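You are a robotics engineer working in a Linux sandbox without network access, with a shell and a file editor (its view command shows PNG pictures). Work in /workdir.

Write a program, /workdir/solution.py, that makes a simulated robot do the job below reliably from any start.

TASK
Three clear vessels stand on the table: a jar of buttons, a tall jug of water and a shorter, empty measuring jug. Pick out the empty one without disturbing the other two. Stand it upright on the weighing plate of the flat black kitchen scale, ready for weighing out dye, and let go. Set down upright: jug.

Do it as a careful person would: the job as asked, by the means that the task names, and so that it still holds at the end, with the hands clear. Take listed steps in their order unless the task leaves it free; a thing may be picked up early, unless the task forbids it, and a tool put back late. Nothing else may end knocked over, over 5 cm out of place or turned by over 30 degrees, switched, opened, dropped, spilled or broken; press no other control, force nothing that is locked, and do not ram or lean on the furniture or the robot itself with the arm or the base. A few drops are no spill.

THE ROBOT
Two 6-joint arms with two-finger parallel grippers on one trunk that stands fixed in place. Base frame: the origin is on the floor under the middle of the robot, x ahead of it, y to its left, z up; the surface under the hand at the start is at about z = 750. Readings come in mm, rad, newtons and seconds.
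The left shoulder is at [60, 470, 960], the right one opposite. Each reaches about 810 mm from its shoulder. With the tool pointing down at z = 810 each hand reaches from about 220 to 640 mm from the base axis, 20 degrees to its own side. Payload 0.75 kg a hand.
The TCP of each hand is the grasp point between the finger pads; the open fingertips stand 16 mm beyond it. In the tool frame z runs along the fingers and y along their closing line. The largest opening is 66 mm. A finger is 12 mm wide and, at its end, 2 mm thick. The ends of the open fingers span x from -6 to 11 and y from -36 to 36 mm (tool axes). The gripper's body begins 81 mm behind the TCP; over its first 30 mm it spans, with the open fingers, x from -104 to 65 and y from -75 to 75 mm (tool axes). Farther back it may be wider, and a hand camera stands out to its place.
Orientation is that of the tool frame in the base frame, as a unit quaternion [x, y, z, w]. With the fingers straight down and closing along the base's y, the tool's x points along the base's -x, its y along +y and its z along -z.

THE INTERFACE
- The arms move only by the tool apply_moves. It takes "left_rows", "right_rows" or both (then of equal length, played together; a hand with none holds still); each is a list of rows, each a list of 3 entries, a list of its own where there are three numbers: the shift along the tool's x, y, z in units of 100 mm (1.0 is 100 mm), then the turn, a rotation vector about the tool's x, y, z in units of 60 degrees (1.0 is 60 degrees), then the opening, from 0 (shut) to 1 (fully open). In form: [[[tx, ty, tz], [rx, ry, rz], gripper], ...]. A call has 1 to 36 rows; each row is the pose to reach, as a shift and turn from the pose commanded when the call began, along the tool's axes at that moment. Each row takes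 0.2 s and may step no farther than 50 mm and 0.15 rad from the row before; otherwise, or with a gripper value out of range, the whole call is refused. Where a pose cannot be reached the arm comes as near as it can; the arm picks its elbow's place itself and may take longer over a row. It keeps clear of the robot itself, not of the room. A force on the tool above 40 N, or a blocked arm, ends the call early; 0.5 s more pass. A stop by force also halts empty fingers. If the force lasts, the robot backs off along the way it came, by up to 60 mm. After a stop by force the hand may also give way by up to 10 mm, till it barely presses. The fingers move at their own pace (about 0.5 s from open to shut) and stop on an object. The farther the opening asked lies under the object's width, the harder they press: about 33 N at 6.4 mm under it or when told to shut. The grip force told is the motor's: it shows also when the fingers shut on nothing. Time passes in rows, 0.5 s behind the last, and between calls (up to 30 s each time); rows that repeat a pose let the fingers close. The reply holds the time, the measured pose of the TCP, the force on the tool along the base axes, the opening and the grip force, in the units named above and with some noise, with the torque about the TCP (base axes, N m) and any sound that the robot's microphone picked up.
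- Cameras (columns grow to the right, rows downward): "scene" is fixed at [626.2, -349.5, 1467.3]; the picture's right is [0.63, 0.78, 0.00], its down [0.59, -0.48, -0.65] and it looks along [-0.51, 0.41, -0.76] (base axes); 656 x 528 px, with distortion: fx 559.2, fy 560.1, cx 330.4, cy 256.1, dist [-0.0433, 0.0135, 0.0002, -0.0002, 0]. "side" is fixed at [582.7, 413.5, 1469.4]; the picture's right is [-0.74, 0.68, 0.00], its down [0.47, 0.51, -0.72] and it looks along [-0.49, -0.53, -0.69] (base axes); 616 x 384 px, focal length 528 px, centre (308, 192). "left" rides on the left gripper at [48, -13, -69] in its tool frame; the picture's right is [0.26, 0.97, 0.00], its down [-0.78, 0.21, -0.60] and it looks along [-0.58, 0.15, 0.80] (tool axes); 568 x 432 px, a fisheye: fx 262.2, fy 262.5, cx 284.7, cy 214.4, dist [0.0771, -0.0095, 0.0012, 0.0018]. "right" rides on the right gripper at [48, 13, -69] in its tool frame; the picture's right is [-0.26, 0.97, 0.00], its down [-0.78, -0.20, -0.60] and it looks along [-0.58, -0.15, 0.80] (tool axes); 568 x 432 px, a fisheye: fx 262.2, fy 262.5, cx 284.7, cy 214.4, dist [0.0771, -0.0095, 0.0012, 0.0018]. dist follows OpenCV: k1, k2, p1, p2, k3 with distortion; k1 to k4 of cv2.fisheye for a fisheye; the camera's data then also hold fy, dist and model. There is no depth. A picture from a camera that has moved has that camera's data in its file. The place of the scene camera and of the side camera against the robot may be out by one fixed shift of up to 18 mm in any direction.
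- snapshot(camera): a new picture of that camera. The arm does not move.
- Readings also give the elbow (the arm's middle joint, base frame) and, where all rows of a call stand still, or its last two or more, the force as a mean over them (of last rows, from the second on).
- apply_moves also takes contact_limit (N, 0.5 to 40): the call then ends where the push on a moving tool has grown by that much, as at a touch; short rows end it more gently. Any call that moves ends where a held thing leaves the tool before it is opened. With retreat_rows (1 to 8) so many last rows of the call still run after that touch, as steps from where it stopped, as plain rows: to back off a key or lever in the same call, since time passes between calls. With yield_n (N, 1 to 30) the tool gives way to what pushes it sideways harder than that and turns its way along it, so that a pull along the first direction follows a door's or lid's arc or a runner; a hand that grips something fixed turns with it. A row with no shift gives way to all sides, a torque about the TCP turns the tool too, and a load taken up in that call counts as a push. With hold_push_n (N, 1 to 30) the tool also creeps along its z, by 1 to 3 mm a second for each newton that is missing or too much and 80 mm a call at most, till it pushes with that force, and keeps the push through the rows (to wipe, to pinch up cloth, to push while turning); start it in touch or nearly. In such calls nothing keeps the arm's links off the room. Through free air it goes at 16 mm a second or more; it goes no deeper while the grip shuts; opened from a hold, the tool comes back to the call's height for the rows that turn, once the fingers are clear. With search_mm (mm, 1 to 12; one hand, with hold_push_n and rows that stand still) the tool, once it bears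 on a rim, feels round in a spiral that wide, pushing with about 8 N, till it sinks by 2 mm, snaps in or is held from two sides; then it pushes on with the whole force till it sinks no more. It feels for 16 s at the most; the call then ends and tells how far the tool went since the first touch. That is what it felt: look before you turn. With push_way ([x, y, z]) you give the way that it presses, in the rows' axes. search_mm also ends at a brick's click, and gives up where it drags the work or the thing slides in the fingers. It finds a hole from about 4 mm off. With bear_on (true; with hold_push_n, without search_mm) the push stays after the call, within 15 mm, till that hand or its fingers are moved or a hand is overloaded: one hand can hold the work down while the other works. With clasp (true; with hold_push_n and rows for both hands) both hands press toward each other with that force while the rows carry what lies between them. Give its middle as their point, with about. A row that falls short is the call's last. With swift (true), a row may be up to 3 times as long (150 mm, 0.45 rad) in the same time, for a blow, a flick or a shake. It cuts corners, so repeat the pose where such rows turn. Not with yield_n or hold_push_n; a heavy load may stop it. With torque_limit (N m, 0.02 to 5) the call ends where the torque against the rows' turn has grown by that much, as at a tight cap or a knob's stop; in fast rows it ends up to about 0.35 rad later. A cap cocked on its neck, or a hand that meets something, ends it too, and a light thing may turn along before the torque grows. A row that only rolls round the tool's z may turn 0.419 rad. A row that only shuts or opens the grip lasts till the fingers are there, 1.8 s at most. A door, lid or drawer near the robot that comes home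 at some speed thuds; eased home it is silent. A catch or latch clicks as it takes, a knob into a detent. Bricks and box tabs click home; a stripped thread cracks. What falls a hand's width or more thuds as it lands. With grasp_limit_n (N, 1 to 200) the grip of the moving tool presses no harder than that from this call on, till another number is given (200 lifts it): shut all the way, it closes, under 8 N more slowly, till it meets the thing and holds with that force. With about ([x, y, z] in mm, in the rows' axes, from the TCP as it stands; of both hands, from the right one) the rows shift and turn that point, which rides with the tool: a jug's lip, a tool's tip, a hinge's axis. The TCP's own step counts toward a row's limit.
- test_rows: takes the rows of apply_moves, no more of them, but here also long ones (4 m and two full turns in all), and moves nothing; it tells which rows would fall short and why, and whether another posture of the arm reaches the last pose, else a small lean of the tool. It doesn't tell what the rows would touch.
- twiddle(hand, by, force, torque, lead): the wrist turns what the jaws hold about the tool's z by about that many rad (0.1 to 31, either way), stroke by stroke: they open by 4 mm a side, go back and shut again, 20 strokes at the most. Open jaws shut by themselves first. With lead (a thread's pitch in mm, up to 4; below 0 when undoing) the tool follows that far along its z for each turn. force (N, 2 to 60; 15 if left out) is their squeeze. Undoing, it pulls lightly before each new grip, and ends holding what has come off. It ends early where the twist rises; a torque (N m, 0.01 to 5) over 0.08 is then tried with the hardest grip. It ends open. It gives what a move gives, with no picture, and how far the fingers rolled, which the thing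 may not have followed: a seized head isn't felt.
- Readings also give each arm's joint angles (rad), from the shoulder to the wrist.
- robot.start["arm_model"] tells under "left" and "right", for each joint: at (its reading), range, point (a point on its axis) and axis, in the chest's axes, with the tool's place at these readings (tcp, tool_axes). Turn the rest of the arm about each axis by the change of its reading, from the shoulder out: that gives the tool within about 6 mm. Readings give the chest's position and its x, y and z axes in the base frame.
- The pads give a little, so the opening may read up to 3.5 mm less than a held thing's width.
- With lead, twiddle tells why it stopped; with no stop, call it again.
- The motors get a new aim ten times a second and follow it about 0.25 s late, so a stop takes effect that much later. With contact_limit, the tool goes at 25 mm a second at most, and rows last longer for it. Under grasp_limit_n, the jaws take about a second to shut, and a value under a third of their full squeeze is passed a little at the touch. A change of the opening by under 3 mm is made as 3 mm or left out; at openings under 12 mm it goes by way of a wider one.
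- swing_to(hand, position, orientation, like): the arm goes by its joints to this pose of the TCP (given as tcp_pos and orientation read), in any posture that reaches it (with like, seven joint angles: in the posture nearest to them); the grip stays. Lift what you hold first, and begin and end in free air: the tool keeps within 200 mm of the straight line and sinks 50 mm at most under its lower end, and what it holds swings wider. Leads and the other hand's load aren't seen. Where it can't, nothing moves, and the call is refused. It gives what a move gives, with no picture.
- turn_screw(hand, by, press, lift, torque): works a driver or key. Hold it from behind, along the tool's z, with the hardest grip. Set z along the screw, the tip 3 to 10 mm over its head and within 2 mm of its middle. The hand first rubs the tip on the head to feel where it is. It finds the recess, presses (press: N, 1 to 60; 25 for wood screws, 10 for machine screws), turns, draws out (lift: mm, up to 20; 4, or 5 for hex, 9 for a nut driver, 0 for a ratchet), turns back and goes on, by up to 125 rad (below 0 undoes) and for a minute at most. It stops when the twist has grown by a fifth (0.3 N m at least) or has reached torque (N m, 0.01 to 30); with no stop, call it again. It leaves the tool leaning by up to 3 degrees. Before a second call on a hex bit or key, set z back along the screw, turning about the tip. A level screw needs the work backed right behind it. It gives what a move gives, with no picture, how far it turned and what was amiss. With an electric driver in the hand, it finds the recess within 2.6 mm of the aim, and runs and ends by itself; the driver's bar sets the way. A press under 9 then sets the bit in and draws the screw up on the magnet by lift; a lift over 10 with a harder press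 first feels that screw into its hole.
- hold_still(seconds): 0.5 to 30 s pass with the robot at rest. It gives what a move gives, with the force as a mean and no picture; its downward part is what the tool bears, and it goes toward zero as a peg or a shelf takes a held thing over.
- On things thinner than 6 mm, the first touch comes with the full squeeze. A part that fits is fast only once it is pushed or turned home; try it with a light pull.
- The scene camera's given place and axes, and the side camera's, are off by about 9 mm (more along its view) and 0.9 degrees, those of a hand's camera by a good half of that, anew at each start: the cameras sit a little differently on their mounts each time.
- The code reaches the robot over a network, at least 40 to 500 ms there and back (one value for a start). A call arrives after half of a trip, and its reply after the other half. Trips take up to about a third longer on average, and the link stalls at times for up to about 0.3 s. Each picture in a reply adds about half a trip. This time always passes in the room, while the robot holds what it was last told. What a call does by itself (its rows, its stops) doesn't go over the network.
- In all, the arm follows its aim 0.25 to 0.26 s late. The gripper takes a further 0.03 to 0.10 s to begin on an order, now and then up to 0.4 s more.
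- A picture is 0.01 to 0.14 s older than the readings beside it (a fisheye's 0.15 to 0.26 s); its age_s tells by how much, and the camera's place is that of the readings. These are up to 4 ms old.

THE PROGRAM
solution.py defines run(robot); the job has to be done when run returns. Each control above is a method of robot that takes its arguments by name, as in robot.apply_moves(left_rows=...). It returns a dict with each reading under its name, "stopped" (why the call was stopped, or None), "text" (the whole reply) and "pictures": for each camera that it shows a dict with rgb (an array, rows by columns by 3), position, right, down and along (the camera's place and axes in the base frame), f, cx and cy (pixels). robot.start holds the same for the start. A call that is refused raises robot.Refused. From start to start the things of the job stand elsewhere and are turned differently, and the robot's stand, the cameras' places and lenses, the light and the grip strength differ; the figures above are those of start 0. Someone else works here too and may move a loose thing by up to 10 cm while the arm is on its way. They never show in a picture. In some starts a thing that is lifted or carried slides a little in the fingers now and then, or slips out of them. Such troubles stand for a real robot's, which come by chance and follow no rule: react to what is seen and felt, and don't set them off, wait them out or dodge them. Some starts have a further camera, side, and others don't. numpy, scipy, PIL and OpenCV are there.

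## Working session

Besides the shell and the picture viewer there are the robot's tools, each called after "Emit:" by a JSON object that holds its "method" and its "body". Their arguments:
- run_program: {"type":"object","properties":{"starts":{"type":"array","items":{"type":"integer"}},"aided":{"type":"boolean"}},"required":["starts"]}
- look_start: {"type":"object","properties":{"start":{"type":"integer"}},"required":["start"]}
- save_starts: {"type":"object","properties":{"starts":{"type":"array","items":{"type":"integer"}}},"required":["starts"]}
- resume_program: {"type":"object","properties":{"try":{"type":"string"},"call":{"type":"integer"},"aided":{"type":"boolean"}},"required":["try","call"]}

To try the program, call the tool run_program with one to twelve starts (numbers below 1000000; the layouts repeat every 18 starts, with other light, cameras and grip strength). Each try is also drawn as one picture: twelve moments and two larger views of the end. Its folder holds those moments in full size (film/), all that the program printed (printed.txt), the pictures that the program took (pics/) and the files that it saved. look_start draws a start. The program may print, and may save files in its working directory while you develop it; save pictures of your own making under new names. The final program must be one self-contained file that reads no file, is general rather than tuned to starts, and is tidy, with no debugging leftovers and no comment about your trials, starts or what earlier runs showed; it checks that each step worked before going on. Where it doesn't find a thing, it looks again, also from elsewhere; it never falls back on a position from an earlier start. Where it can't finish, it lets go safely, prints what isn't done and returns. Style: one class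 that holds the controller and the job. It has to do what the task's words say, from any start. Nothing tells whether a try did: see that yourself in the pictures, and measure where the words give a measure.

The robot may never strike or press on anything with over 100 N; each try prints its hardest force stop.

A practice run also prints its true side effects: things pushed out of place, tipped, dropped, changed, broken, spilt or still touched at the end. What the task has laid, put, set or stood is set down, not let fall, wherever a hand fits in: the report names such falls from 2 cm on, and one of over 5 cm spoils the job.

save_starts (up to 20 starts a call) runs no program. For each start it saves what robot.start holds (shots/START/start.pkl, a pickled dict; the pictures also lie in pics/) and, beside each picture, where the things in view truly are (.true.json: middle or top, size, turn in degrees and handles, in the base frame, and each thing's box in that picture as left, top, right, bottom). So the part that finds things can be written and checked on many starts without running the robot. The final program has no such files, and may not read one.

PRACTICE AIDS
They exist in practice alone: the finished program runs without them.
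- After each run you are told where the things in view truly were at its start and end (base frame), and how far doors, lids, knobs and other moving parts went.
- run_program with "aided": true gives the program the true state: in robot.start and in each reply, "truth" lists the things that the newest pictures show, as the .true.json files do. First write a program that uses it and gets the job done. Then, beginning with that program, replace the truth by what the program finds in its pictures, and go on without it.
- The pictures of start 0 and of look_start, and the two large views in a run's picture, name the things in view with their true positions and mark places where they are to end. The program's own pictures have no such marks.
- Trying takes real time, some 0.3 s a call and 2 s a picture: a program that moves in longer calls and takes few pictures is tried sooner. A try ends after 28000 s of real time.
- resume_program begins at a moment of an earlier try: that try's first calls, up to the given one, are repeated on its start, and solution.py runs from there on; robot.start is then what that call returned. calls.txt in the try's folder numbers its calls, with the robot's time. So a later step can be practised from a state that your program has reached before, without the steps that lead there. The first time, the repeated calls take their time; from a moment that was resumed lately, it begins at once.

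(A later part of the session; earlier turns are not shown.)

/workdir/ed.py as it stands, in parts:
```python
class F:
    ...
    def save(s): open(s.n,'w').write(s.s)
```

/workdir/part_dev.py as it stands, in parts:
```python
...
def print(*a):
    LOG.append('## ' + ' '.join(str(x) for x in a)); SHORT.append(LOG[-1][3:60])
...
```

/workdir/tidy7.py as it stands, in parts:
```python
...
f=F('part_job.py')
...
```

Emit:
{"method": "run_program", "body": {"starts": [112,113,114,115,116,117,118,119,120,121,122,123], "aided": false}}

```text
start 112: the program ran to its end; ended at 108 s after 58 calls; force stops 0; side effects: none; picture: runs/017_start112/film.png
truly, at the start (base frame, mm): dye jug middle [327.0, 241.0, 822.0], turned -139.0 degrees; kitchen scale pan top [338.0, -140.0, 768.0], turned -90.0 degrees; lid middle [340.0, 40.0, 917.0], turned -90.0 degrees; button jar middle [340.0, 40.0, 832.0], turned -90.0 degrees; water jug middle [364.0, 420.0, 855.0], turned 0.0 degrees; kitchen scale middle [320.0, -140.0, 759.0], turned -90.0 degrees; row counter count key middle [459.0, 214.0, 771.0], slid to -0.0 (shut 0.0, open 2.0); button middle [328.0, 19.0, 757.0], turned -160.0 degrees; button middle [352.0, 19.0, 757.0], turned -110.0 degrees; kitchen scale tare button middle [234.0, -195.0, 769.0], slid to -0.0 (shut 0.0, open 2.0); row counter reset key middle [459.0, 180.0, 771.0], slid to -0.0 (shut 0.0, open 2.0); button middle [316.0, 40.0, 757.0], turned 150.0 degrees; button middle [340.0, 40.0, 757.0], turned 0.0 degrees; button middle [365.0, 40.0, 757.0], turned -60.0 degrees; button middle [328.0, 61.0, 757.0], turned 100.0 degrees; row counter middle [470.0, 200.0, 759.0], turned -90.0 degrees
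truly, at the end (base frame, mm): dye jug middle [339.0, -123.0, 840.0], turned 77.0 degrees; kitchen scale pan top [338.0, -140.0, 768.0], turned -90.0 degrees; lid middle [340.0, 40.0, 917.0], turned -90.0 degrees; warp beam middle [533.0, -238.0, 764.0], turned to -0.0 degrees (shut 0.0, open -14.0); kitchen scale middle [320.0, -140.0, 759.0], turned -90.0 degrees; kitchen scale tare button middle [234.0, -195.0, 769.0], slid to -0.0 (shut 0.0, open 2.0); grooved heddle bar middle [633.0, -263.0, 781.0], turned 166.0 degrees; water jug middle [364.0, 420.0, 855.0], turned 0.0 degrees; button jar middle [340.0, 40.0, 832.0], turned -90.0 degrees; warp thread middle [676.0, -306.0, 773.0]; warp thread middle [677.0, -300.0, 773.0]; warp thread middle [678.0, -296.0, 773.0]; warp thread middle [679.0, -312.0, 773.0]; warp thread middle [680.0, -290.0, 773.0]; warp thread middle [681.0, -285.0, 773.0]; warp thread middle [683.0, -280.0, 773.0]
truly, parts that move: row counter count key slides from 0 (shut) to 2 (open) mm: -0 at the start, -0 to -0 on the way, -0 at the end; kitchen scale tare button slides from 0 (shut) to 2 (open) mm: -0 at the start, -0 to -0 on the way, -0 at the end; row counter reset key slides from 0 (shut) to 2 (open) mm: -0 at the start, -0 to -0 on the way, -0 at the end; warp beam wing nut turns from 0 (shut) to 180 (open) degrees: 0 at the start, 0 to 0 on the way, 0 at the end; warp beam turns from 0 (shut) to -14 (open) degrees: -0 at the start, -0 to -0 on the way, -0 at the end
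Done: the empty jug stands on the weighing plate.

start 113: the program ran to its end; ended at 125 s after 73 calls; force stops 0; side effects: none; picture: runs/017_start113/film.png
truly, at the start (base frame, mm): dye jug middle [360.0, 277.0, 822.0], turned 10.0 degrees; kitchen scale pan top [388.0, -90.0, 768.0], turned -90.0 degrees; lid middle [390.0, 90.0, 917.0], turned -90.0 degrees; water jug middle [414.0, 470.0, 855.0], turned 0.0 degrees; kitchen scale middle [370.0, -90.0, 759.0], turned -90.0 degrees; kitchen scale tare button middle [284.0, -145.0, 769.0], slid to -0.0 (shut 0.0, open 2.0); button jar middle [390.0, 90.0, 832.0], turned -90.0 degrees; row counter count key middle [509.0, 264.0, 771.0], slid to -0.0 (shut 0.0, open 2.0); red yarn sample card middle [530.0, 440.0, 751.0], turned -92.0 degrees; button middle [378.0, 69.0, 757.0], turned -160.0 degrees; row counter reset key middle [509.0, 230.0, 771.0], slid to -0.0 (shut 0.0, open 2.0); button middle [402.0, 69.0, 757.0], turned -110.0 degrees; row counter middle [520.0, 250.0, 759.0], turned -90.0 degrees; button middle [366.0, 90.0, 757.0], turned 150.0 degrees; button middle [390.0, 90.0, 757.0], turned 0.0 degrees; knot of waste yarn middle [609.0, 378.0, 757.0]
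truly, at the end (base frame, mm): dye jug middle [399.0, -102.0, 840.0], turned -70.0 degrees; kitchen scale pan top [388.0, -90.0, 768.0], turned -90.0 degrees; lid middle [390.0, 90.0, 917.0], turned -90.0 degrees; warp beam middle [583.0, -188.0, 764.0], turned to -0.0 degrees (shut 0.0, open -14.0); kitchen scale middle [370.0, -90.0, 759.0], turned -90.0 degrees; kitchen scale tare button middle [284.0, -145.0, 769.0], slid to -0.0 (shut 0.0, open 2.0); grooved heddle bar middle [683.0, -213.0, 781.0], turned 166.0 degrees; button jar middle [390.0, 90.0, 832.0], turned -90.0 degrees; warp thread middle [726.0, -256.0, 773.0]; warp thread middle [727.0, -250.0, 773.0]; warp thread middle [728.0, -246.0, 773.0]; warp thread middle [729.0, -262.0, 773.0]; warp thread middle [730.0, -240.0, 773.0]; warp thread middle [731.0, -235.0, 773.0]; warp thread middle [732.0, -269.0, 773.0]; warp thread middle [733.0, -230.0, 773.0]
truly, parts that move: kitchen scale tare button slides from 0 (shut) to 2 (open) mm: -0 at the start, -0 to -0 on the way, -0 at the end; row counter count key slides from 0 (shut) to 2 (open) mm: -0 at the start, -0 to -0 on the way, -0 at the end; row counter reset key slides from 0 (shut) to 2 (open) mm: -0 at the start, -0 to -0 on the way, -0 at the end; warp beam turns from 0 (shut) to -14 (open) degrees: -0 at the start, -0 to -0 on the way, -0 at the end; warp beam wing nut turns from 0 (shut) to 180 (open) degrees: 0 at the start, 0 to 0 on the way, 0 at the end
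Setback: the jug is not seen where it stood.
Done: the empty jug stands on the weighing plate.

start 114: the program ran to its end; ended at 99 s after 63 calls; force stops 0; side effects: none; picture: runs/017_start114/film.png
truly, at the start (base frame, mm): dye jug middle [335.0, 247.0, 822.0], turned 177.0 degrees; kitchen scale pan top [338.0, -140.0, 768.0], turned -90.0 degrees; lid middle [340.0, 40.0, 917.0], turned -90.0 degrees; water jug middle [364.0, 420.0, 855.0], turned 0.0 degrees; row counter count key middle [459.0, 214.0, 771.0], slid to -0.0 (shut 0.0, open 2.0); button jar middle [340.0, 40.0, 832.0], turned -90.0 degrees; row counter reset key middle [459.0, 180.0, 771.0], slid to -0.0 (shut 0.0, open 2.0); row counter middle [470.0, 200.0, 759.0], turned -90.0 degrees; button middle [352.0, 61.0, 757.0], turned 50.0 degrees; button middle [328.0, 61.0, 757.0], turned 100.0 degrees; button middle [364.0, 40.0, 757.0], turned -60.0 degrees; button middle [340.0, 40.0, 757.0], turned 0.0 degrees; button middle [316.0, 40.0, 757.0], turned 150.0 degrees; kitchen scale middle [320.0, -140.0, 759.0], turned -90.0 degrees; button middle [328.0, 19.0, 757.0], turned -160.0 degrees; button middle [352.0, 19.0, 757.0], turned -110.0 degrees
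truly, at the end (base frame, mm): dye jug middle [330.0, -127.0, 840.0], turned 117.0 degrees; kitchen scale pan top [338.0, -140.0, 768.0], turned -90.0 degrees; lid middle [340.0, 40.0, 917.0], turned -90.0 degrees; warp beam middle [533.0, -238.0, 764.0], turned to -0.0 degrees (shut 0.0, open -14.0); kitchen scale middle [320.0, -140.0, 759.0], turned -90.0 degrees; kitchen scale tare button middle [234.0, -195.0, 769.0], slid to -0.0 (shut 0.0, open 2.0); grooved heddle bar middle [633.0, -262.0, 781.0], turned 166.0 degrees; button jar middle [340.0, 40.0, 832.0], turned -90.0 degrees; water jug middle [364.0, 420.0, 855.0], turned 0.0 degrees; warp thread middle [676.0, -306.0, 773.0]; warp thread middle [677.0, -300.0, 773.0]; warp thread middle [678.0, -296.0, 773.0]; warp thread middle [680.0, -290.0, 773.0]; warp thread middle [679.0, -312.0, 773.0]; warp thread middle [681.0, -285.0, 773.0]; warp thread middle [683.0, -280.0, 773.0]
truly, parts that move: row counter count key slides from 0 (shut) to 2 (open) mm: -0 at the start, -0 to -0 on the way, -0 at the end; row counter reset key slides from 0 (shut) to 2 (open) mm: -0 at the start, -0 to -0 on the way, -0 at the end; kitchen scale tare button slides from 0 (shut) to 2 (open) mm: -0 at the start, -0 to -0 on the way, -0 at the end; warp beam turns from 0 (shut) to -14 (open) degrees: -0 at the start, -0 to -0 on the way, -0 at the end; warp beam wing nut turns from 0 (shut) to 180 (open) degrees: 0 at the start, 0 to 0 on the way, 0 at the end
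Done: the empty jug stands on the weighing plate.

start 115: the program ran to its end; ended at 87 s after 57 calls; force stops 0; side effects: none; picture: runs/017_start115/film.png
truly, at the start (base frame, mm): dye jug middle [275.0, 233.0, 822.0], turned -2.0 degrees; kitchen scale pan top [338.0, -90.0, 768.0], turned -90.0 degrees; lid middle [340.0, 90.0, 917.0], turned -90.0 degrees; row counter count key middle [459.0, 264.0, 771.0], slid to -0.0 (shut 0.0, open 2.0); row counter reset key middle [459.0, 230.0, 771.0], slid to -0.0 (shut 0.0, open 2.0); row counter middle [470.0, 250.0, 759.0], turned -90.0 degrees; kitchen scale middle [320.0, -90.0, 759.0], turned -90.0 degrees; button jar middle [340.0, 90.0, 832.0], turned -90.0 degrees; water jug middle [364.0, 470.0, 855.0], turned 0.0 degrees; kitchen scale tare button middle [234.0, -145.0, 769.0], slid to -0.0 (shut 0.0, open 2.0); button middle [352.0, 111.0, 757.0], turned 50.0 degrees; button middle [352.0, 69.0, 757.0], turned -110.0 degrees; button middle [328.0, 69.0, 757.0], turned -160.0 degrees; tapestry beater comb middle [593.0, 252.0, 755.0], turned -20.0 degrees; button middle [328.0, 111.0, 757.0], turned 100.0 degrees; button middle [365.0, 90.0, 757.0], turned -60.0 degrees
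truly, at the end (base frame, mm): dye jug middle [339.0, -106.0, 840.0], turned -94.0 degrees; kitchen scale pan top [338.0, -90.0, 768.0], turned -90.0 degrees; lid middle [340.0, 90.0, 917.0], turned -90.0 degrees; warp beam middle [533.0, -188.0, 764.0], turned to -0.0 degrees (shut 0.0, open -14.0); kitchen scale middle [320.0, -90.0, 759.0], turned -90.0 degrees; kitchen scale tare button middle [234.0, -145.0, 769.0], slid to -0.0 (shut 0.0, open 2.0); button jar middle [340.0, 90.0, 832.0], turned -90.0 degrees; grooved heddle bar middle [633.0, -213.0, 781.0], turned 166.0 degrees; button middle [328.0, 111.0, 757.0], turned 100.0 degrees; warp thread middle [676.0, -256.0, 773.0]; warp thread middle [677.0, -250.0, 773.0]; warp thread middle [678.0, -246.0, 773.0]; warp thread middle [680.0, -240.0, 773.0]; warp thread middle [679.0, -262.0, 773.0]; water jug middle [364.0, 470.0, 855.0], turned 0.0 degrees; button middle [352.0, 111.0, 757.0], turned 50.0 degrees
truly, parts that move: row counter count key slides from 0 (shut) to 2 (open) mm: -0 at the start, -0 to -0 on the way, -0 at the end; row counter reset key slides from 0 (shut) to 2 (open) mm: -0 at the start, -0 to -0 on the way, -0 at the end; kitchen scale tare button slides from 0 (shut) to 2 (open) mm: -0 at the start, -0 to -0 on the way, -0 at the end; warp beam turns from 0 (shut) to -14 (open) degrees: -0 at the start, -0 to -0 on the way, -0 at the end; warp beam wing nut turns from 0 (shut) to 180 (open) degrees: 0 at the start, 0 to 0 on the way, 0 at the end
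Done: the empty jug stands on the weighing plate.

start 116: the program ran to its end; ended at 97 s after 62 calls; force stops 0; side effects: none; picture: runs/017_start116/film.png
truly, at the start (base frame, mm): dye jug middle [291.0, 232.0, 822.0], turned 89.0 degrees; kitchen scale pan top [388.0, -140.0, 768.0], turned -90.0 degrees; lid middle [390.0, 40.0, 917.0], turned -90.0 degrees; button jar middle [390.0, 40.0, 832.0], turned -90.0 degrees; kitchen scale tare button middle [284.0, -195.0, 769.0], slid to -0.0 (shut 0.0, open 2.0); kitchen scale middle [370.0, -140.0, 759.0], turned -90.0 degrees; button middle [378.0, 19.0, 757.0], turned -160.0 degrees; button middle [366.0, 40.0, 757.0], turned 150.0 degrees; button middle [402.0, 19.0, 757.0], turned -110.0 degrees; button middle [390.0, 40.0, 757.0], turned 0.0 degrees; water jug middle [414.0, 420.0, 855.0], turned 0.0 degrees; button middle [378.0, 61.0, 757.0], turned 100.0 degrees; button middle [415.0, 40.0, 757.0], turned -60.0 degrees; button middle [402.0, 61.0, 757.0], turned 50.0 degrees; row counter reset key middle [509.0, 180.0, 771.0], slid to -0.0 (shut 0.0, open 2.0); row counter count key middle [509.0, 214.0, 771.0], slid to -0.0 (shut 0.0, open 2.0)
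truly, at the end (base frame, mm): dye jug middle [386.0, -124.0, 840.0], turned 73.0 degrees; kitchen scale pan top [388.0, -140.0, 768.0], turned -90.0 degrees; lid middle [390.0, 40.0, 917.0], turned -90.0 degrees; warp beam middle [583.0, -238.0, 764.0], turned to -0.0 degrees (shut 0.0, open -14.0); kitchen scale middle [370.0, -140.0, 759.0], turned -90.0 degrees; kitchen scale tare button middle [284.0, -195.0, 769.0], slid to -0.0 (shut 0.0, open 2.0); grooved heddle bar middle [683.0, -263.0, 781.0], turned 166.0 degrees; warp thread middle [726.0, -306.0, 773.0]; warp thread middle [727.0, -300.0, 773.0]; warp thread middle [728.0, -296.0, 773.0]; button jar middle [390.0, 40.0, 832.0], turned -90.0 degrees; warp thread middle [729.0, -312.0, 773.0]; warp thread middle [730.0, -290.0, 773.0]; warp thread middle [731.0, -285.0, 773.0]; water jug middle [414.0, 420.0, 855.0], turned 0.0 degrees; warp thread middle [732.0, -319.0, 773.0]
truly, parts that move: kitchen scale tare button slides from 0 (shut) to 2 (open) mm: -0 at the start, -0 to -0 on the way, -0 at the end; row counter reset key slides from 0 (shut) to 2 (open) mm: -0 at the start, -0 to -0 on the way, -0 at the end; row counter count key slides from 0 (shut) to 2 (open) mm: -0 at the start, -0 to -0 on the way, -0 at the end; warp beam turns from 0 (shut) to -14 (open) degrees: -0 at the start, -0 to -0 on the way, -0 at the end; warp beam wing nut turns from 0 (shut) to 180 (open) degrees: 0 at the start, 0 to 0 on the way, 0 at the end
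Done: the empty jug stands on the weighing plate.

start 117: the program ran to its end; ended at 100 s after 57 calls; force stops 0; side effects: none; picture: runs/017_start117/film.png
truly, at the start (base frame, mm): dye jug middle [290.0, 204.0, 822.0], turned 72.0 degrees; kitchen scale pan top [338.0, -140.0, 768.0], turned -90.0 degrees; lid middle [340.0, 40.0, 917.0], turned -90.0 degrees; button jar middle [340.0, 40.0, 832.0], turned -90.0 degrees; kitchen scale middle [320.0, -140.0, 759.0], turned -90.0 degrees; button middle [352.0, 19.0, 757.0], turned -110.0 degrees; button middle [328.0, 19.0, 757.0], turned -160.0 degrees; button middle [340.0, 40.0, 757.0], turned 0.0 degrees; button middle [365.0, 40.0, 757.0], turned -60.0 degrees; button middle [316.0, 40.0, 757.0], turned 150.0 degrees; kitchen scale tare button middle [234.0, -195.0, 769.0], slid to -0.0 (shut 0.0, open 2.0); button middle [352.0, 61.0, 757.0], turned 50.0 degrees; button middle [328.0, 61.0, 757.0], turned 100.0 degrees; water jug middle [364.0, 420.0, 855.0], turned 0.0 degrees; row counter count key middle [459.0, 214.0, 771.0], slid to -0.0 (shut 0.0, open 2.0); row counter reset key middle [459.0, 180.0, 771.0], slid to -0.0 (shut 0.0, open 2.0)
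truly, at the end (base frame, mm): dye jug middle [340.0, -124.0, 840.0], turned 83.0 degrees; kitchen scale pan top [338.0, -140.0, 768.0], turned -90.0 degrees; lid middle [340.0, 40.0, 917.0], turned -90.0 degrees; warp beam middle [533.0, -238.0, 764.0], turned to -0.0 degrees (shut 0.0, open -14.0); kitchen scale middle [320.0, -140.0, 759.0], turned -90.0 degrees; kitchen scale tare button middle [234.0, -195.0, 769.0], slid to -0.0 (shut 0.0, open 2.0); grooved heddle bar middle [633.0, -263.0, 781.0], turned 166.0 degrees; button jar middle [340.0, 40.0, 832.0], turned -90.0 degrees; water jug middle [364.0, 420.0, 855.0], turned 0.0 degrees; warp thread middle [676.0, -306.0, 773.0]; warp thread middle [677.0, -300.0, 773.0]; warp thread middle [678.0, -296.0, 773.0]; warp thread middle [680.0, -290.0, 773.0]; warp thread middle [679.0, -312.0, 773.0]; warp thread middle [681.0, -285.0, 773.0]; warp thread middle [683.0, -280.0, 773.0]
truly, parts that move: kitchen scale tare button slides from 0 (shut) to 2 (open) mm: -0 at the start, -0 to -0 on the way, -0 at the end; row counter count key slides from 0 (shut) to 2 (open) mm: -0 at the start, -0 to -0 on the way, -0 at the end; row counter reset key slides from 0 (shut) to 2 (open) mm: -0 at the start, -0 to -0 on the way, -0 at the end; warp beam wing nut turns from 0 (shut) to 180 (open) degrees: 0 at the start, 0 to 0 on the way, 0 at the end; warp beam turns from 0 (shut) to -14 (open) degrees: -0 at the start, -0 to -0 on the way, -0 at the end
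Done: the empty jug stands on the weighing plate.

start 118: the program ran to its end; ended at 93 s after 59 calls; force stops 0; side effects: none; picture: runs/017_start118/film.png
truly, at the start (base frame, mm): dye jug middle [279.0, 284.0, 822.0], turned 78.0 degrees; kitchen scale pan top [388.0, -90.0, 768.0], turned -90.0 degrees; lid middle [390.0, 90.0, 917.0], turned -90.0 degrees; button jar middle [390.0, 90.0, 832.0], turned -90.0 degrees; kitchen scale middle [370.0, -90.0, 759.0], turned -90.0 degrees; kitchen scale tare button middle [284.0, -145.0, 769.0], slid to -0.0 (shut 0.0, open 2.0); button middle [378.0, 69.0, 757.0], turned -160.0 degrees; button middle [402.0, 69.0, 757.0], turned -110.0 degrees; button middle [366.0, 90.0, 757.0], turned 150.0 degrees; button middle [390.0, 90.0, 757.0], turned 0.0 degrees; button middle [414.0, 90.0, 757.0], turned -60.0 degrees; button middle [378.0, 111.0, 757.0], turned 100.0 degrees; button middle [402.0, 111.0, 757.0], turned 50.0 degrees; water jug middle [414.0, 470.0, 855.0], turned 0.0 degrees; warp beam middle [583.0, -188.0, 764.0], turned to -0.0 degrees (shut 0.0, open -14.0); warp beam wing nut middle [626.0, -19.0, 764.0], turned to 0.0 degrees (shut 0.0, open 180.0)
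truly, at the end (base frame, mm): dye jug middle [395.0, -78.0, 840.0], turned 65.0 degrees; kitchen scale pan top [388.0, -90.0, 768.0], turned -90.0 degrees; lid middle [390.0, 90.0, 917.0], turned -90.0 degrees; warp beam middle [583.0, -188.0, 764.0], turned to -0.0 degrees (shut 0.0, open -14.0); kitchen scale middle [370.0, -90.0, 759.0], turned -90.0 degrees; kitchen scale tare button middle [284.0, -145.0, 769.0], slid to -0.0 (shut 0.0, open 2.0); grooved heddle bar middle [683.0, -212.0, 781.0], turned 166.0 degrees; button jar middle [390.0, 90.0, 832.0], turned -90.0 degrees; warp thread middle [726.0, -256.0, 773.0]; warp thread middle [727.0, -250.0, 773.0]; warp thread middle [728.0, -246.0, 773.0]; warp thread middle [729.0, -262.0, 773.0]; warp thread middle [730.0, -240.0, 773.0]; warp thread middle [731.0, -235.0, 773.0]; warp thread middle [732.0, -269.0, 773.0]; warp thread middle [733.0, -230.0, 773.0]
truly, parts that move: kitchen scale tare button slides from 0 (shut) to 2 (open) mm: -0 at the start, -0 to -0 on the way, -0 at the end; warp beam turns from 0 (shut) to -14 (open) degrees: -0 at the start, -0 to -0 on the way, -0 at the end; warp beam wing nut turns from 0 (shut) to 180 (open) degrees: 0 at the start, 0 to 0 on the way, 0 at the end; row counter reset key slides from 0 (shut) to 2 (open) mm: -0 at the start, -0 to -0 on the way, -0 at the end; row counter count key slides from 0 (shut) to 2 (open) mm: -0 at the start, -0 to -0 on the way, -0 at the end
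Done: the empty jug stands on the weighing plate.

start 119: the program ran to its end; ended at 120 s after 73 calls; force stops 0; side effects: none; picture: runs/017_start119/film.png
truly, at the start (base frame, mm): dye jug middle [326.0, 293.0, 822.0], turned 133.0 degrees; kitchen scale pan top [338.0, -90.0, 768.0], turned -90.0 degrees; lid middle [340.0, 90.0, 917.0], turned -90.0 degrees; button jar middle [340.0, 90.0, 832.0], turned -90.0 degrees; kitchen scale middle [320.0, -90.0, 759.0], turned -90.0 degrees; kitchen scale tare button middle [234.0, -145.0, 769.0], slid to -0.0 (shut 0.0, open 2.0); button middle [352.0, 69.0, 757.0], turned -110.0 degrees; button middle [328.0, 69.0, 757.0], turned -160.0 degrees; button middle [340.0, 90.0, 757.0], turned 0.0 degrees; button middle [365.0, 90.0, 757.0], turned -60.0 degrees; button middle [316.0, 90.0, 757.0], turned 150.0 degrees; water jug middle [364.0, 470.0, 855.0], turned 0.0 degrees; row counter count key middle [459.0, 264.0, 771.0], slid to -0.0 (shut 0.0, open 2.0); row counter reset key middle [459.0, 230.0, 771.0], slid to -0.0 (shut 0.0, open 2.0); button middle [352.0, 111.0, 757.0], turned 50.0 degrees; button middle [328.0, 111.0, 757.0], turned 100.0 degrees
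truly, at the end (base frame, mm): dye jug middle [338.0, -76.0, 840.0], turned 73.0 degrees; kitchen scale pan top [338.0, -90.0, 768.0], turned -90.0 degrees; lid middle [340.0, 90.0, 917.0], turned -90.0 degrees; warp beam middle [533.0, -188.0, 764.0], turned to -0.0 degrees (shut 0.0, open -14.0); kitchen scale middle [320.0, -90.0, 759.0], turned -90.0 degrees; kitchen scale tare button middle [234.0, -145.0, 769.0], slid to -0.0 (shut 0.0, open 2.0); button jar middle [340.0, 90.0, 832.0], turned -90.0 degrees; grooved heddle bar middle [633.0, -213.0, 781.0], turned 166.0 degrees; warp thread middle [676.0, -256.0, 773.0]; warp thread middle [677.0, -250.0, 773.0]; warp thread middle [678.0, -246.0, 773.0]; warp thread middle [679.0, -262.0, 773.0]; warp thread middle [680.0, -240.0, 773.0]; warp thread middle [681.0, -235.0, 773.0]; warp thread middle [683.0, -230.0, 773.0]; warp thread middle [682.0, -269.0, 773.0]
truly, parts that move: kitchen scale tare button slides from 0 (shut) to 2 (open) mm: -0 at the start, -0 to -0 on the way, -0 at the end; row counter count key slides from 0 (shut) to 2 (open) mm: -0 at the start, -0 to -0 on the way, -0 at the end; row counter reset key slides from 0 (shut) to 2 (open) mm: -0 at the start, -0 to -0 on the way, -0 at the end; warp beam turns from 0 (shut) to -14 (open) degrees: -0 at the start, -0 to -0 on the way, -0 at the end; warp beam wing nut turns from 0 (shut) to 180 (open) degrees: 0 at the start, 0 to 0 on the way, 0 at the end
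Setback: the jug is not seen where it stood.
Done: the empty jug stands on the weighing plate.

start 120: the program ran to its end; ended at 137 s after 74 calls; force stops 0; side effects: none; picture: runs/017_start120/film.png
truly, at the start (base frame, mm): dye jug middle [273.0, 289.0, 822.0], turned -5.0 degrees; kitchen scale pan top [338.0, -90.0, 768.0], turned -90.0 degrees; lid middle [340.0, 90.0, 917.0], turned -90.0 degrees; button jar middle [340.0, 90.0, 832.0], turned -90.0 degrees; kitchen scale middle [320.0, -90.0, 759.0], turned -90.0 degrees; water jug middle [364.0, 470.0, 855.0], turned 0.0 degrees; button middle [352.0, 69.0, 757.0], turned -110.0 degrees; button middle [328.0, 69.0, 757.0], turned -160.0 degrees; button middle [340.0, 90.0, 757.0], turned 0.0 degrees; button middle [364.0, 90.0, 757.0], turned -60.0 degrees; button middle [316.0, 90.0, 757.0], turned 150.0 degrees; button middle [352.0, 111.0, 757.0], turned 50.0 degrees; kitchen scale tare button middle [234.0, -145.0, 769.0], slid to -0.0 (shut 0.0, open 2.0); button middle [328.0, 111.0, 757.0], turned 100.0 degrees; row counter count key middle [459.0, 264.0, 771.0], slid to -0.0 (shut 0.0, open 2.0); warp beam wing nut middle [576.0, -19.0, 764.0], turned to 0.0 degrees (shut 0.0, open 180.0)
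truly, at the end (base frame, mm): dye jug middle [339.0, -107.0, 840.0], turned -94.0 degrees; kitchen scale pan top [338.0, -90.0, 768.0], turned -90.0 degrees; lid middle [340.0, 90.0, 917.0], turned -90.0 degrees; warp beam middle [533.0, -188.0, 764.0], turned to -0.0 degrees (shut 0.0, open -14.0); kitchen scale middle [320.0, -90.0, 759.0], turned -90.0 degrees; kitchen scale tare button middle [234.0, -145.0, 769.0], slid to -0.0 (shut 0.0, open 2.0); button jar middle [340.0, 90.0, 832.0], turned -90.0 degrees; grooved heddle bar middle [633.0, -212.0, 781.0], turned 166.0 degrees; warp thread middle [676.0, -256.0, 773.0]; warp thread middle [677.0, -250.0, 773.0]; warp thread middle [678.0, -246.0, 773.0]; warp thread middle [679.0, -262.0, 773.0]; warp thread middle [680.0, -240.0, 773.0]; warp thread middle [681.0, -235.0, 773.0]; warp thread middle [683.0, -230.0, 773.0]; warp thread middle [682.0, -269.0, 773.0]
truly, parts that move: kitchen scale tare button slides from 0 (shut) to 2 (open) mm: -0 at the start, -0 to -0 on the way, -0 at the end; row counter count key slides from 0 (shut) to 2 (open) mm: -0 at the start, -0 to -0 on the way, -0 at the end; warp beam wing nut turns from 0 (shut) to 180 (open) degrees: 0 at the start, 0 to 0 on the way, 0 at the end; warp beam turns from 0 (shut) to -14 (open) degrees: -0 at the start, -0 to -0 on the way, -0 at the end; row counter reset key slides from 0 (shut) to 2 (open) mm: -0 at the start, -0 to -0 on the way, -0 at the end
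Setback: the jug is not seen where it stood.
Done: the empty jug stands on the weighing plate.

start 121: the program ran to its end; ended at 102 s after 55 calls; force stops 0; side effects: none; picture: runs/017_start121/film.png
truly, at the start (base frame, mm): dye jug middle [274.0, 245.0, 822.0], turned -20.0 degrees; kitchen scale pan top [338.0, -140.0, 768.0], turned -90.0 degrees; lid middle [340.0, 40.0, 917.0], turned -90.0 degrees; water jug middle [364.0, 420.0, 855.0], turned 0.0 degrees; button jar middle [340.0, 40.0, 832.0], turned -90.0 degrees; red yarn sample card middle [480.0, 390.0, 751.0], turned -92.0 degrees; row counter count key middle [459.0, 214.0, 771.0], slid to -0.0 (shut 0.0, open 2.0); knot of waste yarn middle [559.0, 328.0, 757.0]; row counter middle [470.0, 200.0, 759.0], turned -90.0 degrees; row counter reset key middle [459.0, 180.0, 771.0], slid to -0.0 (shut 0.0, open 2.0); kitchen scale middle [320.0, -140.0, 759.0], turned -90.0 degrees; button middle [328.0, 19.0, 757.0], turned -160.0 degrees; button middle [316.0, 40.0, 757.0], turned 150.0 degrees; button middle [352.0, 19.0, 757.0], turned -110.0 degrees; button middle [340.0, 40.0, 757.0], turned 0.0 degrees; kitchen scale tare button middle [234.0, -195.0, 769.0], slid to -0.0 (shut 0.0, open 2.0)
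truly, at the end (base frame, mm): dye jug middle [338.0, -155.0, 840.0], turned -95.0 degrees; kitchen scale pan top [338.0, -140.0, 768.0], turned -90.0 degrees; lid middle [340.0, 40.0, 917.0], turned -90.0 degrees; warp beam middle [533.0, -238.0, 764.0], turned to -0.0 degrees (shut 0.0, open -14.0); kitchen scale middle [320.0, -140.0, 759.0], turned -90.0 degrees; kitchen scale tare button middle [234.0, -195.0, 769.0], slid to -0.0 (shut 0.0, open 2.0); grooved heddle bar middle [633.0, -263.0, 781.0], turned 166.0 degrees; button jar middle [340.0, 40.0, 832.0], turned -90.0 degrees; water jug middle [364.0, 420.0, 855.0], turned 0.0 degrees; warp thread middle [676.0, -306.0, 773.0]; warp thread middle [677.0, -300.0, 773.0]; warp thread middle [678.0, -296.0, 773.0]; warp thread middle [680.0, -290.0, 773.0]; warp thread middle [679.0, -312.0, 773.0]; warp thread middle [681.0, -285.0, 773.0]; warp thread middle [683.0, -280.0, 773.0]
truly, parts that move: row counter count key slides from 0 (shut) to 2 (open) mm: -0 at the start, -0 to -0 on the way, -0 at the end; row counter reset key slides from 0 (shut) to 2 (open) mm: -0 at the start, -0 to -0 on the way, -0 at the end; kitchen scale tare button slides from 0 (shut) to 2 (open) mm: -0 at the start, -0 to -0 on the way, -0 at the end; warp beam wing nut turns from 0 (shut) to 180 (open) degrees: 0 at the start, 0 to 0 on the way, 0 at the end; warp beam turns from 0 (shut) to -14 (open) degrees: -0 at the start, -0 to -0 on the way, -0 at the end
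Done: the empty jug stands on the weighing plate.

start 122: the program ran to its end; ended at 88 s after 58 calls; force stops 0; side effects: none; picture: runs/017_start122/film.png
truly, at the start (base frame, mm): dye jug middle [345.0, 279.0, 822.0], turned -60.0 degrees; kitchen scale pan top [388.0, -90.0, 768.0], turned -90.0 degrees; lid middle [390.0, 90.0, 917.0], turned -90.0 degrees; water jug middle [414.0, 470.0, 855.0], turned 0.0 degrees; button jar middle [390.0, 90.0, 832.0], turned -90.0 degrees; kitchen scale middle [370.0, -90.0, 759.0], turned -90.0 degrees; kitchen scale tare button middle [284.0, -145.0, 769.0], slid to -0.0 (shut 0.0, open 2.0); button middle [378.0, 69.0, 757.0], turned -160.0 degrees; button middle [402.0, 69.0, 757.0], turned -110.0 degrees; button middle [366.0, 90.0, 757.0], turned 150.0 degrees; button middle [390.0, 90.0, 757.0], turned 0.0 degrees; button middle [414.0, 90.0, 757.0], turned -60.0 degrees; button middle [378.0, 111.0, 757.0], turned 100.0 degrees; button middle [402.0, 111.0, 757.0], turned 50.0 degrees; row counter count key middle [509.0, 264.0, 771.0], slid to -0.0 (shut 0.0, open 2.0); row counter reset key middle [509.0, 230.0, 771.0], slid to -0.0 (shut 0.0, open 2.0)
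truly, at the end (base frame, mm): dye jug middle [389.0, -103.0, 840.0], turned -83.0 degrees; kitchen scale pan top [388.0, -90.0, 768.0], turned -90.0 degrees; lid middle [390.0, 90.0, 917.0], turned -90.0 degrees; warp beam middle [583.0, -188.0, 764.0], turned to -0.0 degrees (shut 0.0, open -14.0); kitchen scale middle [370.0, -90.0, 759.0], turned -90.0 degrees; kitchen scale tare button middle [284.0, -145.0, 769.0], slid to -0.0 (shut 0.0, open 2.0); grooved heddle bar middle [683.0, -212.0, 781.0], turned 166.0 degrees; button jar middle [390.0, 90.0, 832.0], turned -90.0 degrees; warp thread middle [726.0, -256.0, 773.0]; warp thread middle [727.0, -250.0, 773.0]; warp thread middle [728.0, -246.0, 773.0]; warp thread middle [729.0, -262.0, 773.0]; warp thread middle [730.0, -240.0, 773.0]; warp thread middle [731.0, -235.0, 773.0]; warp thread middle [732.0, -269.0, 773.0]; warp thread middle [733.0, -230.0, 773.0]
truly, parts that move: kitchen scale tare button slides from 0 (shut) to 2 (open) mm: -0 at the start, -0 to -0 on the way, -0 at the end; row counter count key slides from 0 (shut) to 2 (open) mm: -0 at the start, -0 to -0 on the way, -0 at the end; row counter reset key slides from 0 (shut) to 2 (open) mm: -0 at the start, -0 to -0 on the way, -0 at the end; warp beam turns from 0 (shut) to -14 (open) degrees: -0 at the start, -0 to -0 on the way, -0 at the end; warp beam wing nut turns from 0 (shut) to 180 (open) degrees: 0 at the start, 0 to 0 on the way, 0 at the end
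Done: the empty jug stands on the weighing plate.

start 123: the program ran to its end; ended at 117 s after 77 calls; force stops 0; side effects: none; picture: runs/017_start123/film.png
truly, at the start (base frame, mm): dye jug middle [374.0, 198.0, 822.0], turned -177.0 degrees; kitchen scale pan top [388.0, -140.0, 768.0], turned -90.0 degrees; lid middle [390.0, 40.0, 917.0], turned -90.0 degrees; button jar middle [390.0, 40.0, 832.0], turned -90.0 degrees; kitchen scale middle [370.0, -140.0, 759.0], turned -90.0 degrees; kitchen scale tare button middle [284.0, -195.0, 769.0], slid to -0.0 (shut 0.0, open 2.0); button middle [378.0, 19.0, 757.0], turned -160.0 degrees; row counter reset key middle [509.0, 180.0, 771.0], slid to -0.0 (shut 0.0, open 2.0); row counter count key middle [509.0, 214.0, 771.0], slid to -0.0 (shut 0.0, open 2.0); button middle [402.0, 19.0, 757.0], turned -110.0 degrees; button middle [366.0, 40.0, 757.0], turned 150.0 degrees; button middle [390.0, 40.0, 757.0], turned 0.0 degrees; button middle [378.0, 61.0, 757.0], turned 100.0 degrees; button middle [402.0, 61.0, 757.0], turned 50.0 degrees; button middle [415.0, 40.0, 757.0], turned -60.0 degrees; water jug middle [414.0, 420.0, 855.0], turned 0.0 degrees
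truly, at the end (base frame, mm): dye jug middle [381.0, -126.0, 840.0], turned 107.0 degrees; kitchen scale pan top [388.0, -140.0, 768.0], turned -90.0 degrees; lid middle [390.0, 40.0, 917.0], turned -90.0 degrees; warp beam middle [583.0, -238.0, 764.0], turned to -0.0 degrees (shut 0.0, open -14.0); kitchen scale middle [370.0, -140.0, 759.0], turned -90.0 degrees; kitchen scale tare button middle [284.0, -195.0, 769.0], slid to -0.0 (shut 0.0, open 2.0); grooved heddle bar middle [683.0, -263.0, 781.0], turned 166.0 degrees; button jar middle [390.0, 40.0, 832.0], turned -90.0 degrees; water jug middle [414.0, 420.0, 855.0], turned 0.0 degrees; warp thread middle [726.0, -306.0, 773.0]; warp thread middle [727.0, -300.0, 773.0]; warp thread middle [728.0, -296.0, 773.0]; warp thread middle [729.0, -312.0, 773.0]; warp thread middle [730.0, -290.0, 773.0]; warp thread middle [731.0, -285.0, 773.0]; warp thread middle [733.0, -280.0, 773.0]
truly, parts that move: kitchen scale tare button slides from 0 (shut) to 2 (open) mm: -0 at the start, -0 to -0 on the way, -0 at the end; row counter reset key slides from 0 (shut) to 2 (open) mm: -0 at the start, -0 to -0 on the way, -0 at the end; row counter count key slides from 0 (shut) to 2 (open) mm: -0 at the start, -0 to -0 on the way, -0 at the end; warp beam wing nut turns from 0 (shut) to 180 (open) degrees: 0 at the start, 0 to 0 on the way, 0 at the end; warp beam turns from 0 (shut) to -14 (open) degrees: -0 at the start, -0 to -0 on the way, -0 at the end
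Setback: the jug is not seen where it stood.
Done: the empty jug stands on the weighing plate.
```

```bash
cd /workdir && cat > /tmp/off.py <<'E'
import numpy as np
d={112:((339,-123),77,(338,-140)),113:((399,-102),-70,(388,-90)),114:((330,-127),117,(338,-140)),115:((339,-106),-94,(338,-90)),116:((386,-124),73,(388,-140)),117:((340,-124),83,(338,-140)),118:((395,-78),65,(388,-90)),119:((338,-76),73,(338,-90)),120:((339,-107),-94,(338,-90)),121:((338,-155),-95,(338,-140)),122:((389,-103),-83,(388,-90)),123:((381,-126),107,(388,-140))}
for k,(m,y,p) in d.items():
    a=np.array(m)-14.5*np.array([np.cos(np.radians(y)),np.sin(np.radians(y))])
    print(k, np.round(np.linalg.norm(a-p),1))
E
python /tmp/off.py; ls runs/017_start113 runs/017_start113/pics; cat runs/017_start113/calls.txt | cut -c1-160 | head -40
```

```text
112 3.7
113 6.3
114 1.4
115 2.5
116 6.6
117 1.6
118 1.4
119 4.2
120 3.2
121 1.4
122 1.6
123 2.8
runs/017_start113:
calls.txt
film
film.png
pics
printed.txt
solution.py

runs/017_start113/pics:
000_left.json
000_left.png
000_right.json
000_right.png
000_scene.json
000_scene.png
000_side.json
000_side.png
005_left.json
005_left.png
007_left.json
007_left.png
009_right.json
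009_right.png
011_scene.json
011_scene.png
012_side.json
012_side.png
016_left.json
016_left.png
017_left.json
017_left.png
019_left.json
019_left.png
026_left.json
026_left.png
028_left.json
028_left.png
029_right.json
029_right.png
030_scene.json
030_scene.png
031_side.json
031_side.png
035_left.json
035_left.png
036_left.json
036_left.png
038_left.json
038_left.png
039_left.json
039_left.png
058_right.json
058_right.png
059_scene.json
059_scene.png
060_side.json
060_side.png
063_right.json
063_right.png
064_scene.json
064_scene.png
065_side.json
065_side.png
082_left.json
082_left.png
084_left.json
084_left.png
085_right.json
085_right.png
086_scene.json
086_scene.png
087_side.json
087_side.png
1 1.6 s apply_moves
2 3.5 s apply_moves
3 5.9 s apply_moves
4 6.0 s snapshot
5 8.6 s apply_moves
6 8.7 s snapshot
7 10.9 s apply_moves
8 11.0 s snapshot
9 11.2 s snapshot
10 11.5 s snapshot
11 29.2 s apply_moves
12 31.4 s apply_moves
13 31.6 s snapshot
14 32.2 s snapshot
15 33.8 s apply_moves
16 34.0 s snapshot
17 36.2 s apply_moves
18 37.9 s apply_moves
19 39.5 s apply_moves
20 42.0 s apply_moves
21 42.2 s snapshot
22 44.7 s apply_moves
23 44.9 s snapshot
24 45.1 s snapshot
25 45.3 s snapshot
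26 45.5 s snapshot
27 61.9 s apply_moves
28 64.4 s apply_moves
29 64.5 s snapshot
30 65.2 s snapshot
31 66.7 s apply_moves
32 66.9 s snapshot
33 67.5 s snapshot
34 72.5 s apply_moves
35 73.5 s apply_moves
36 75.2 s apply_moves
37 77.2 s apply_moves
38 79.5 s apply_moves
39 81.3 s apply_moves
40 83.0 s apply_moves
```

View /workdir/runs/017_start113/film.png

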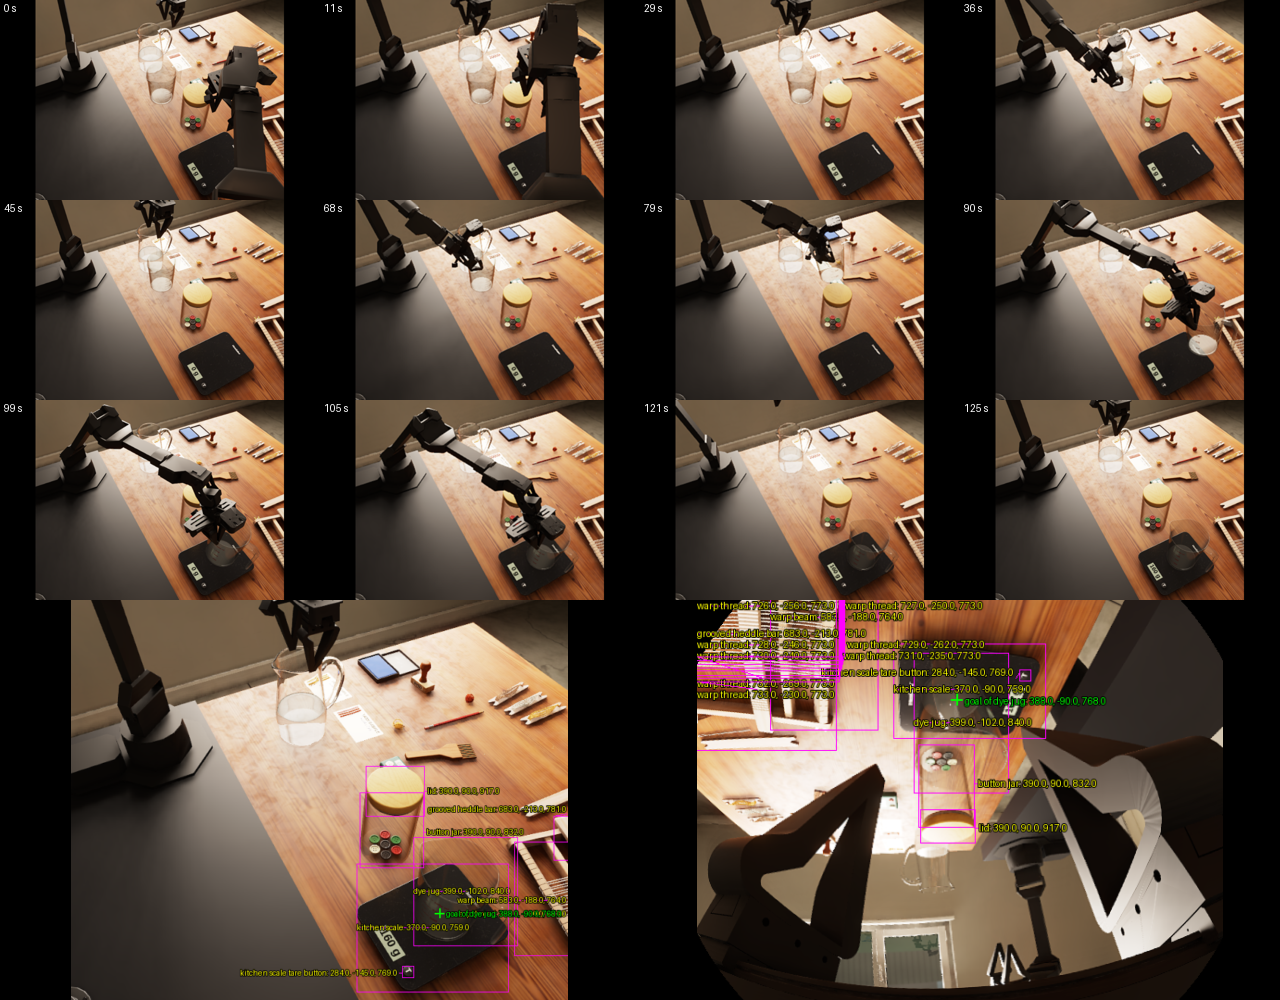

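```bash
cd /workdir && cat > /tmp/cmp.py <<'E'
import glob, sys
from PIL import Image, ImageDraw
rows=[]
for s in (113,119,120,123):
    fs=sorted(glob.glob(f'/workdir/runs/017_start{s}/pics/*_scene.png'))
    print(s,[f.split('/')[-1] for f in fs])
    ims=[Image.open(f).convert('RGB') for f in (fs[1],fs[2],fs[-1])]
    row=Image.new('RGB',(3*440,354))
    for i,im in enumerate(ims):
        im=im.resize((440,354)); ImageDraw.Draw(im).text((4,4),f'{s} '+['first survey','second survey','end'][i],fill='yellow'); row.paste(im,(i*440,0))
    rows.append(row)
out=Image.new('RGB',(1320,354*4))
for i,r in enumerate(rows): out.paste(r,(0,354*i))
out.save('/workdir/cmp017.png')
E
python /tmp/cmp.py
```

```text
113 ['000_scene.png', '011_scene.png', '030_scene.png', '059_scene.png', '064_scene.png', '086_scene.png']
119 ['000_scene.png', '011_scene.png', '028_scene.png', '056_scene.png', '061_scene.png', '087_scene.png']
120 ['000_scene.png', '011_scene.png', '028_scene.png', '058_scene.png', '065_scene.png', '090_scene.png']
123 ['000_scene.png', '010_scene.png', '030_scene.png', '060_scene.png', '064_scene.png', '090_scene.png']
```

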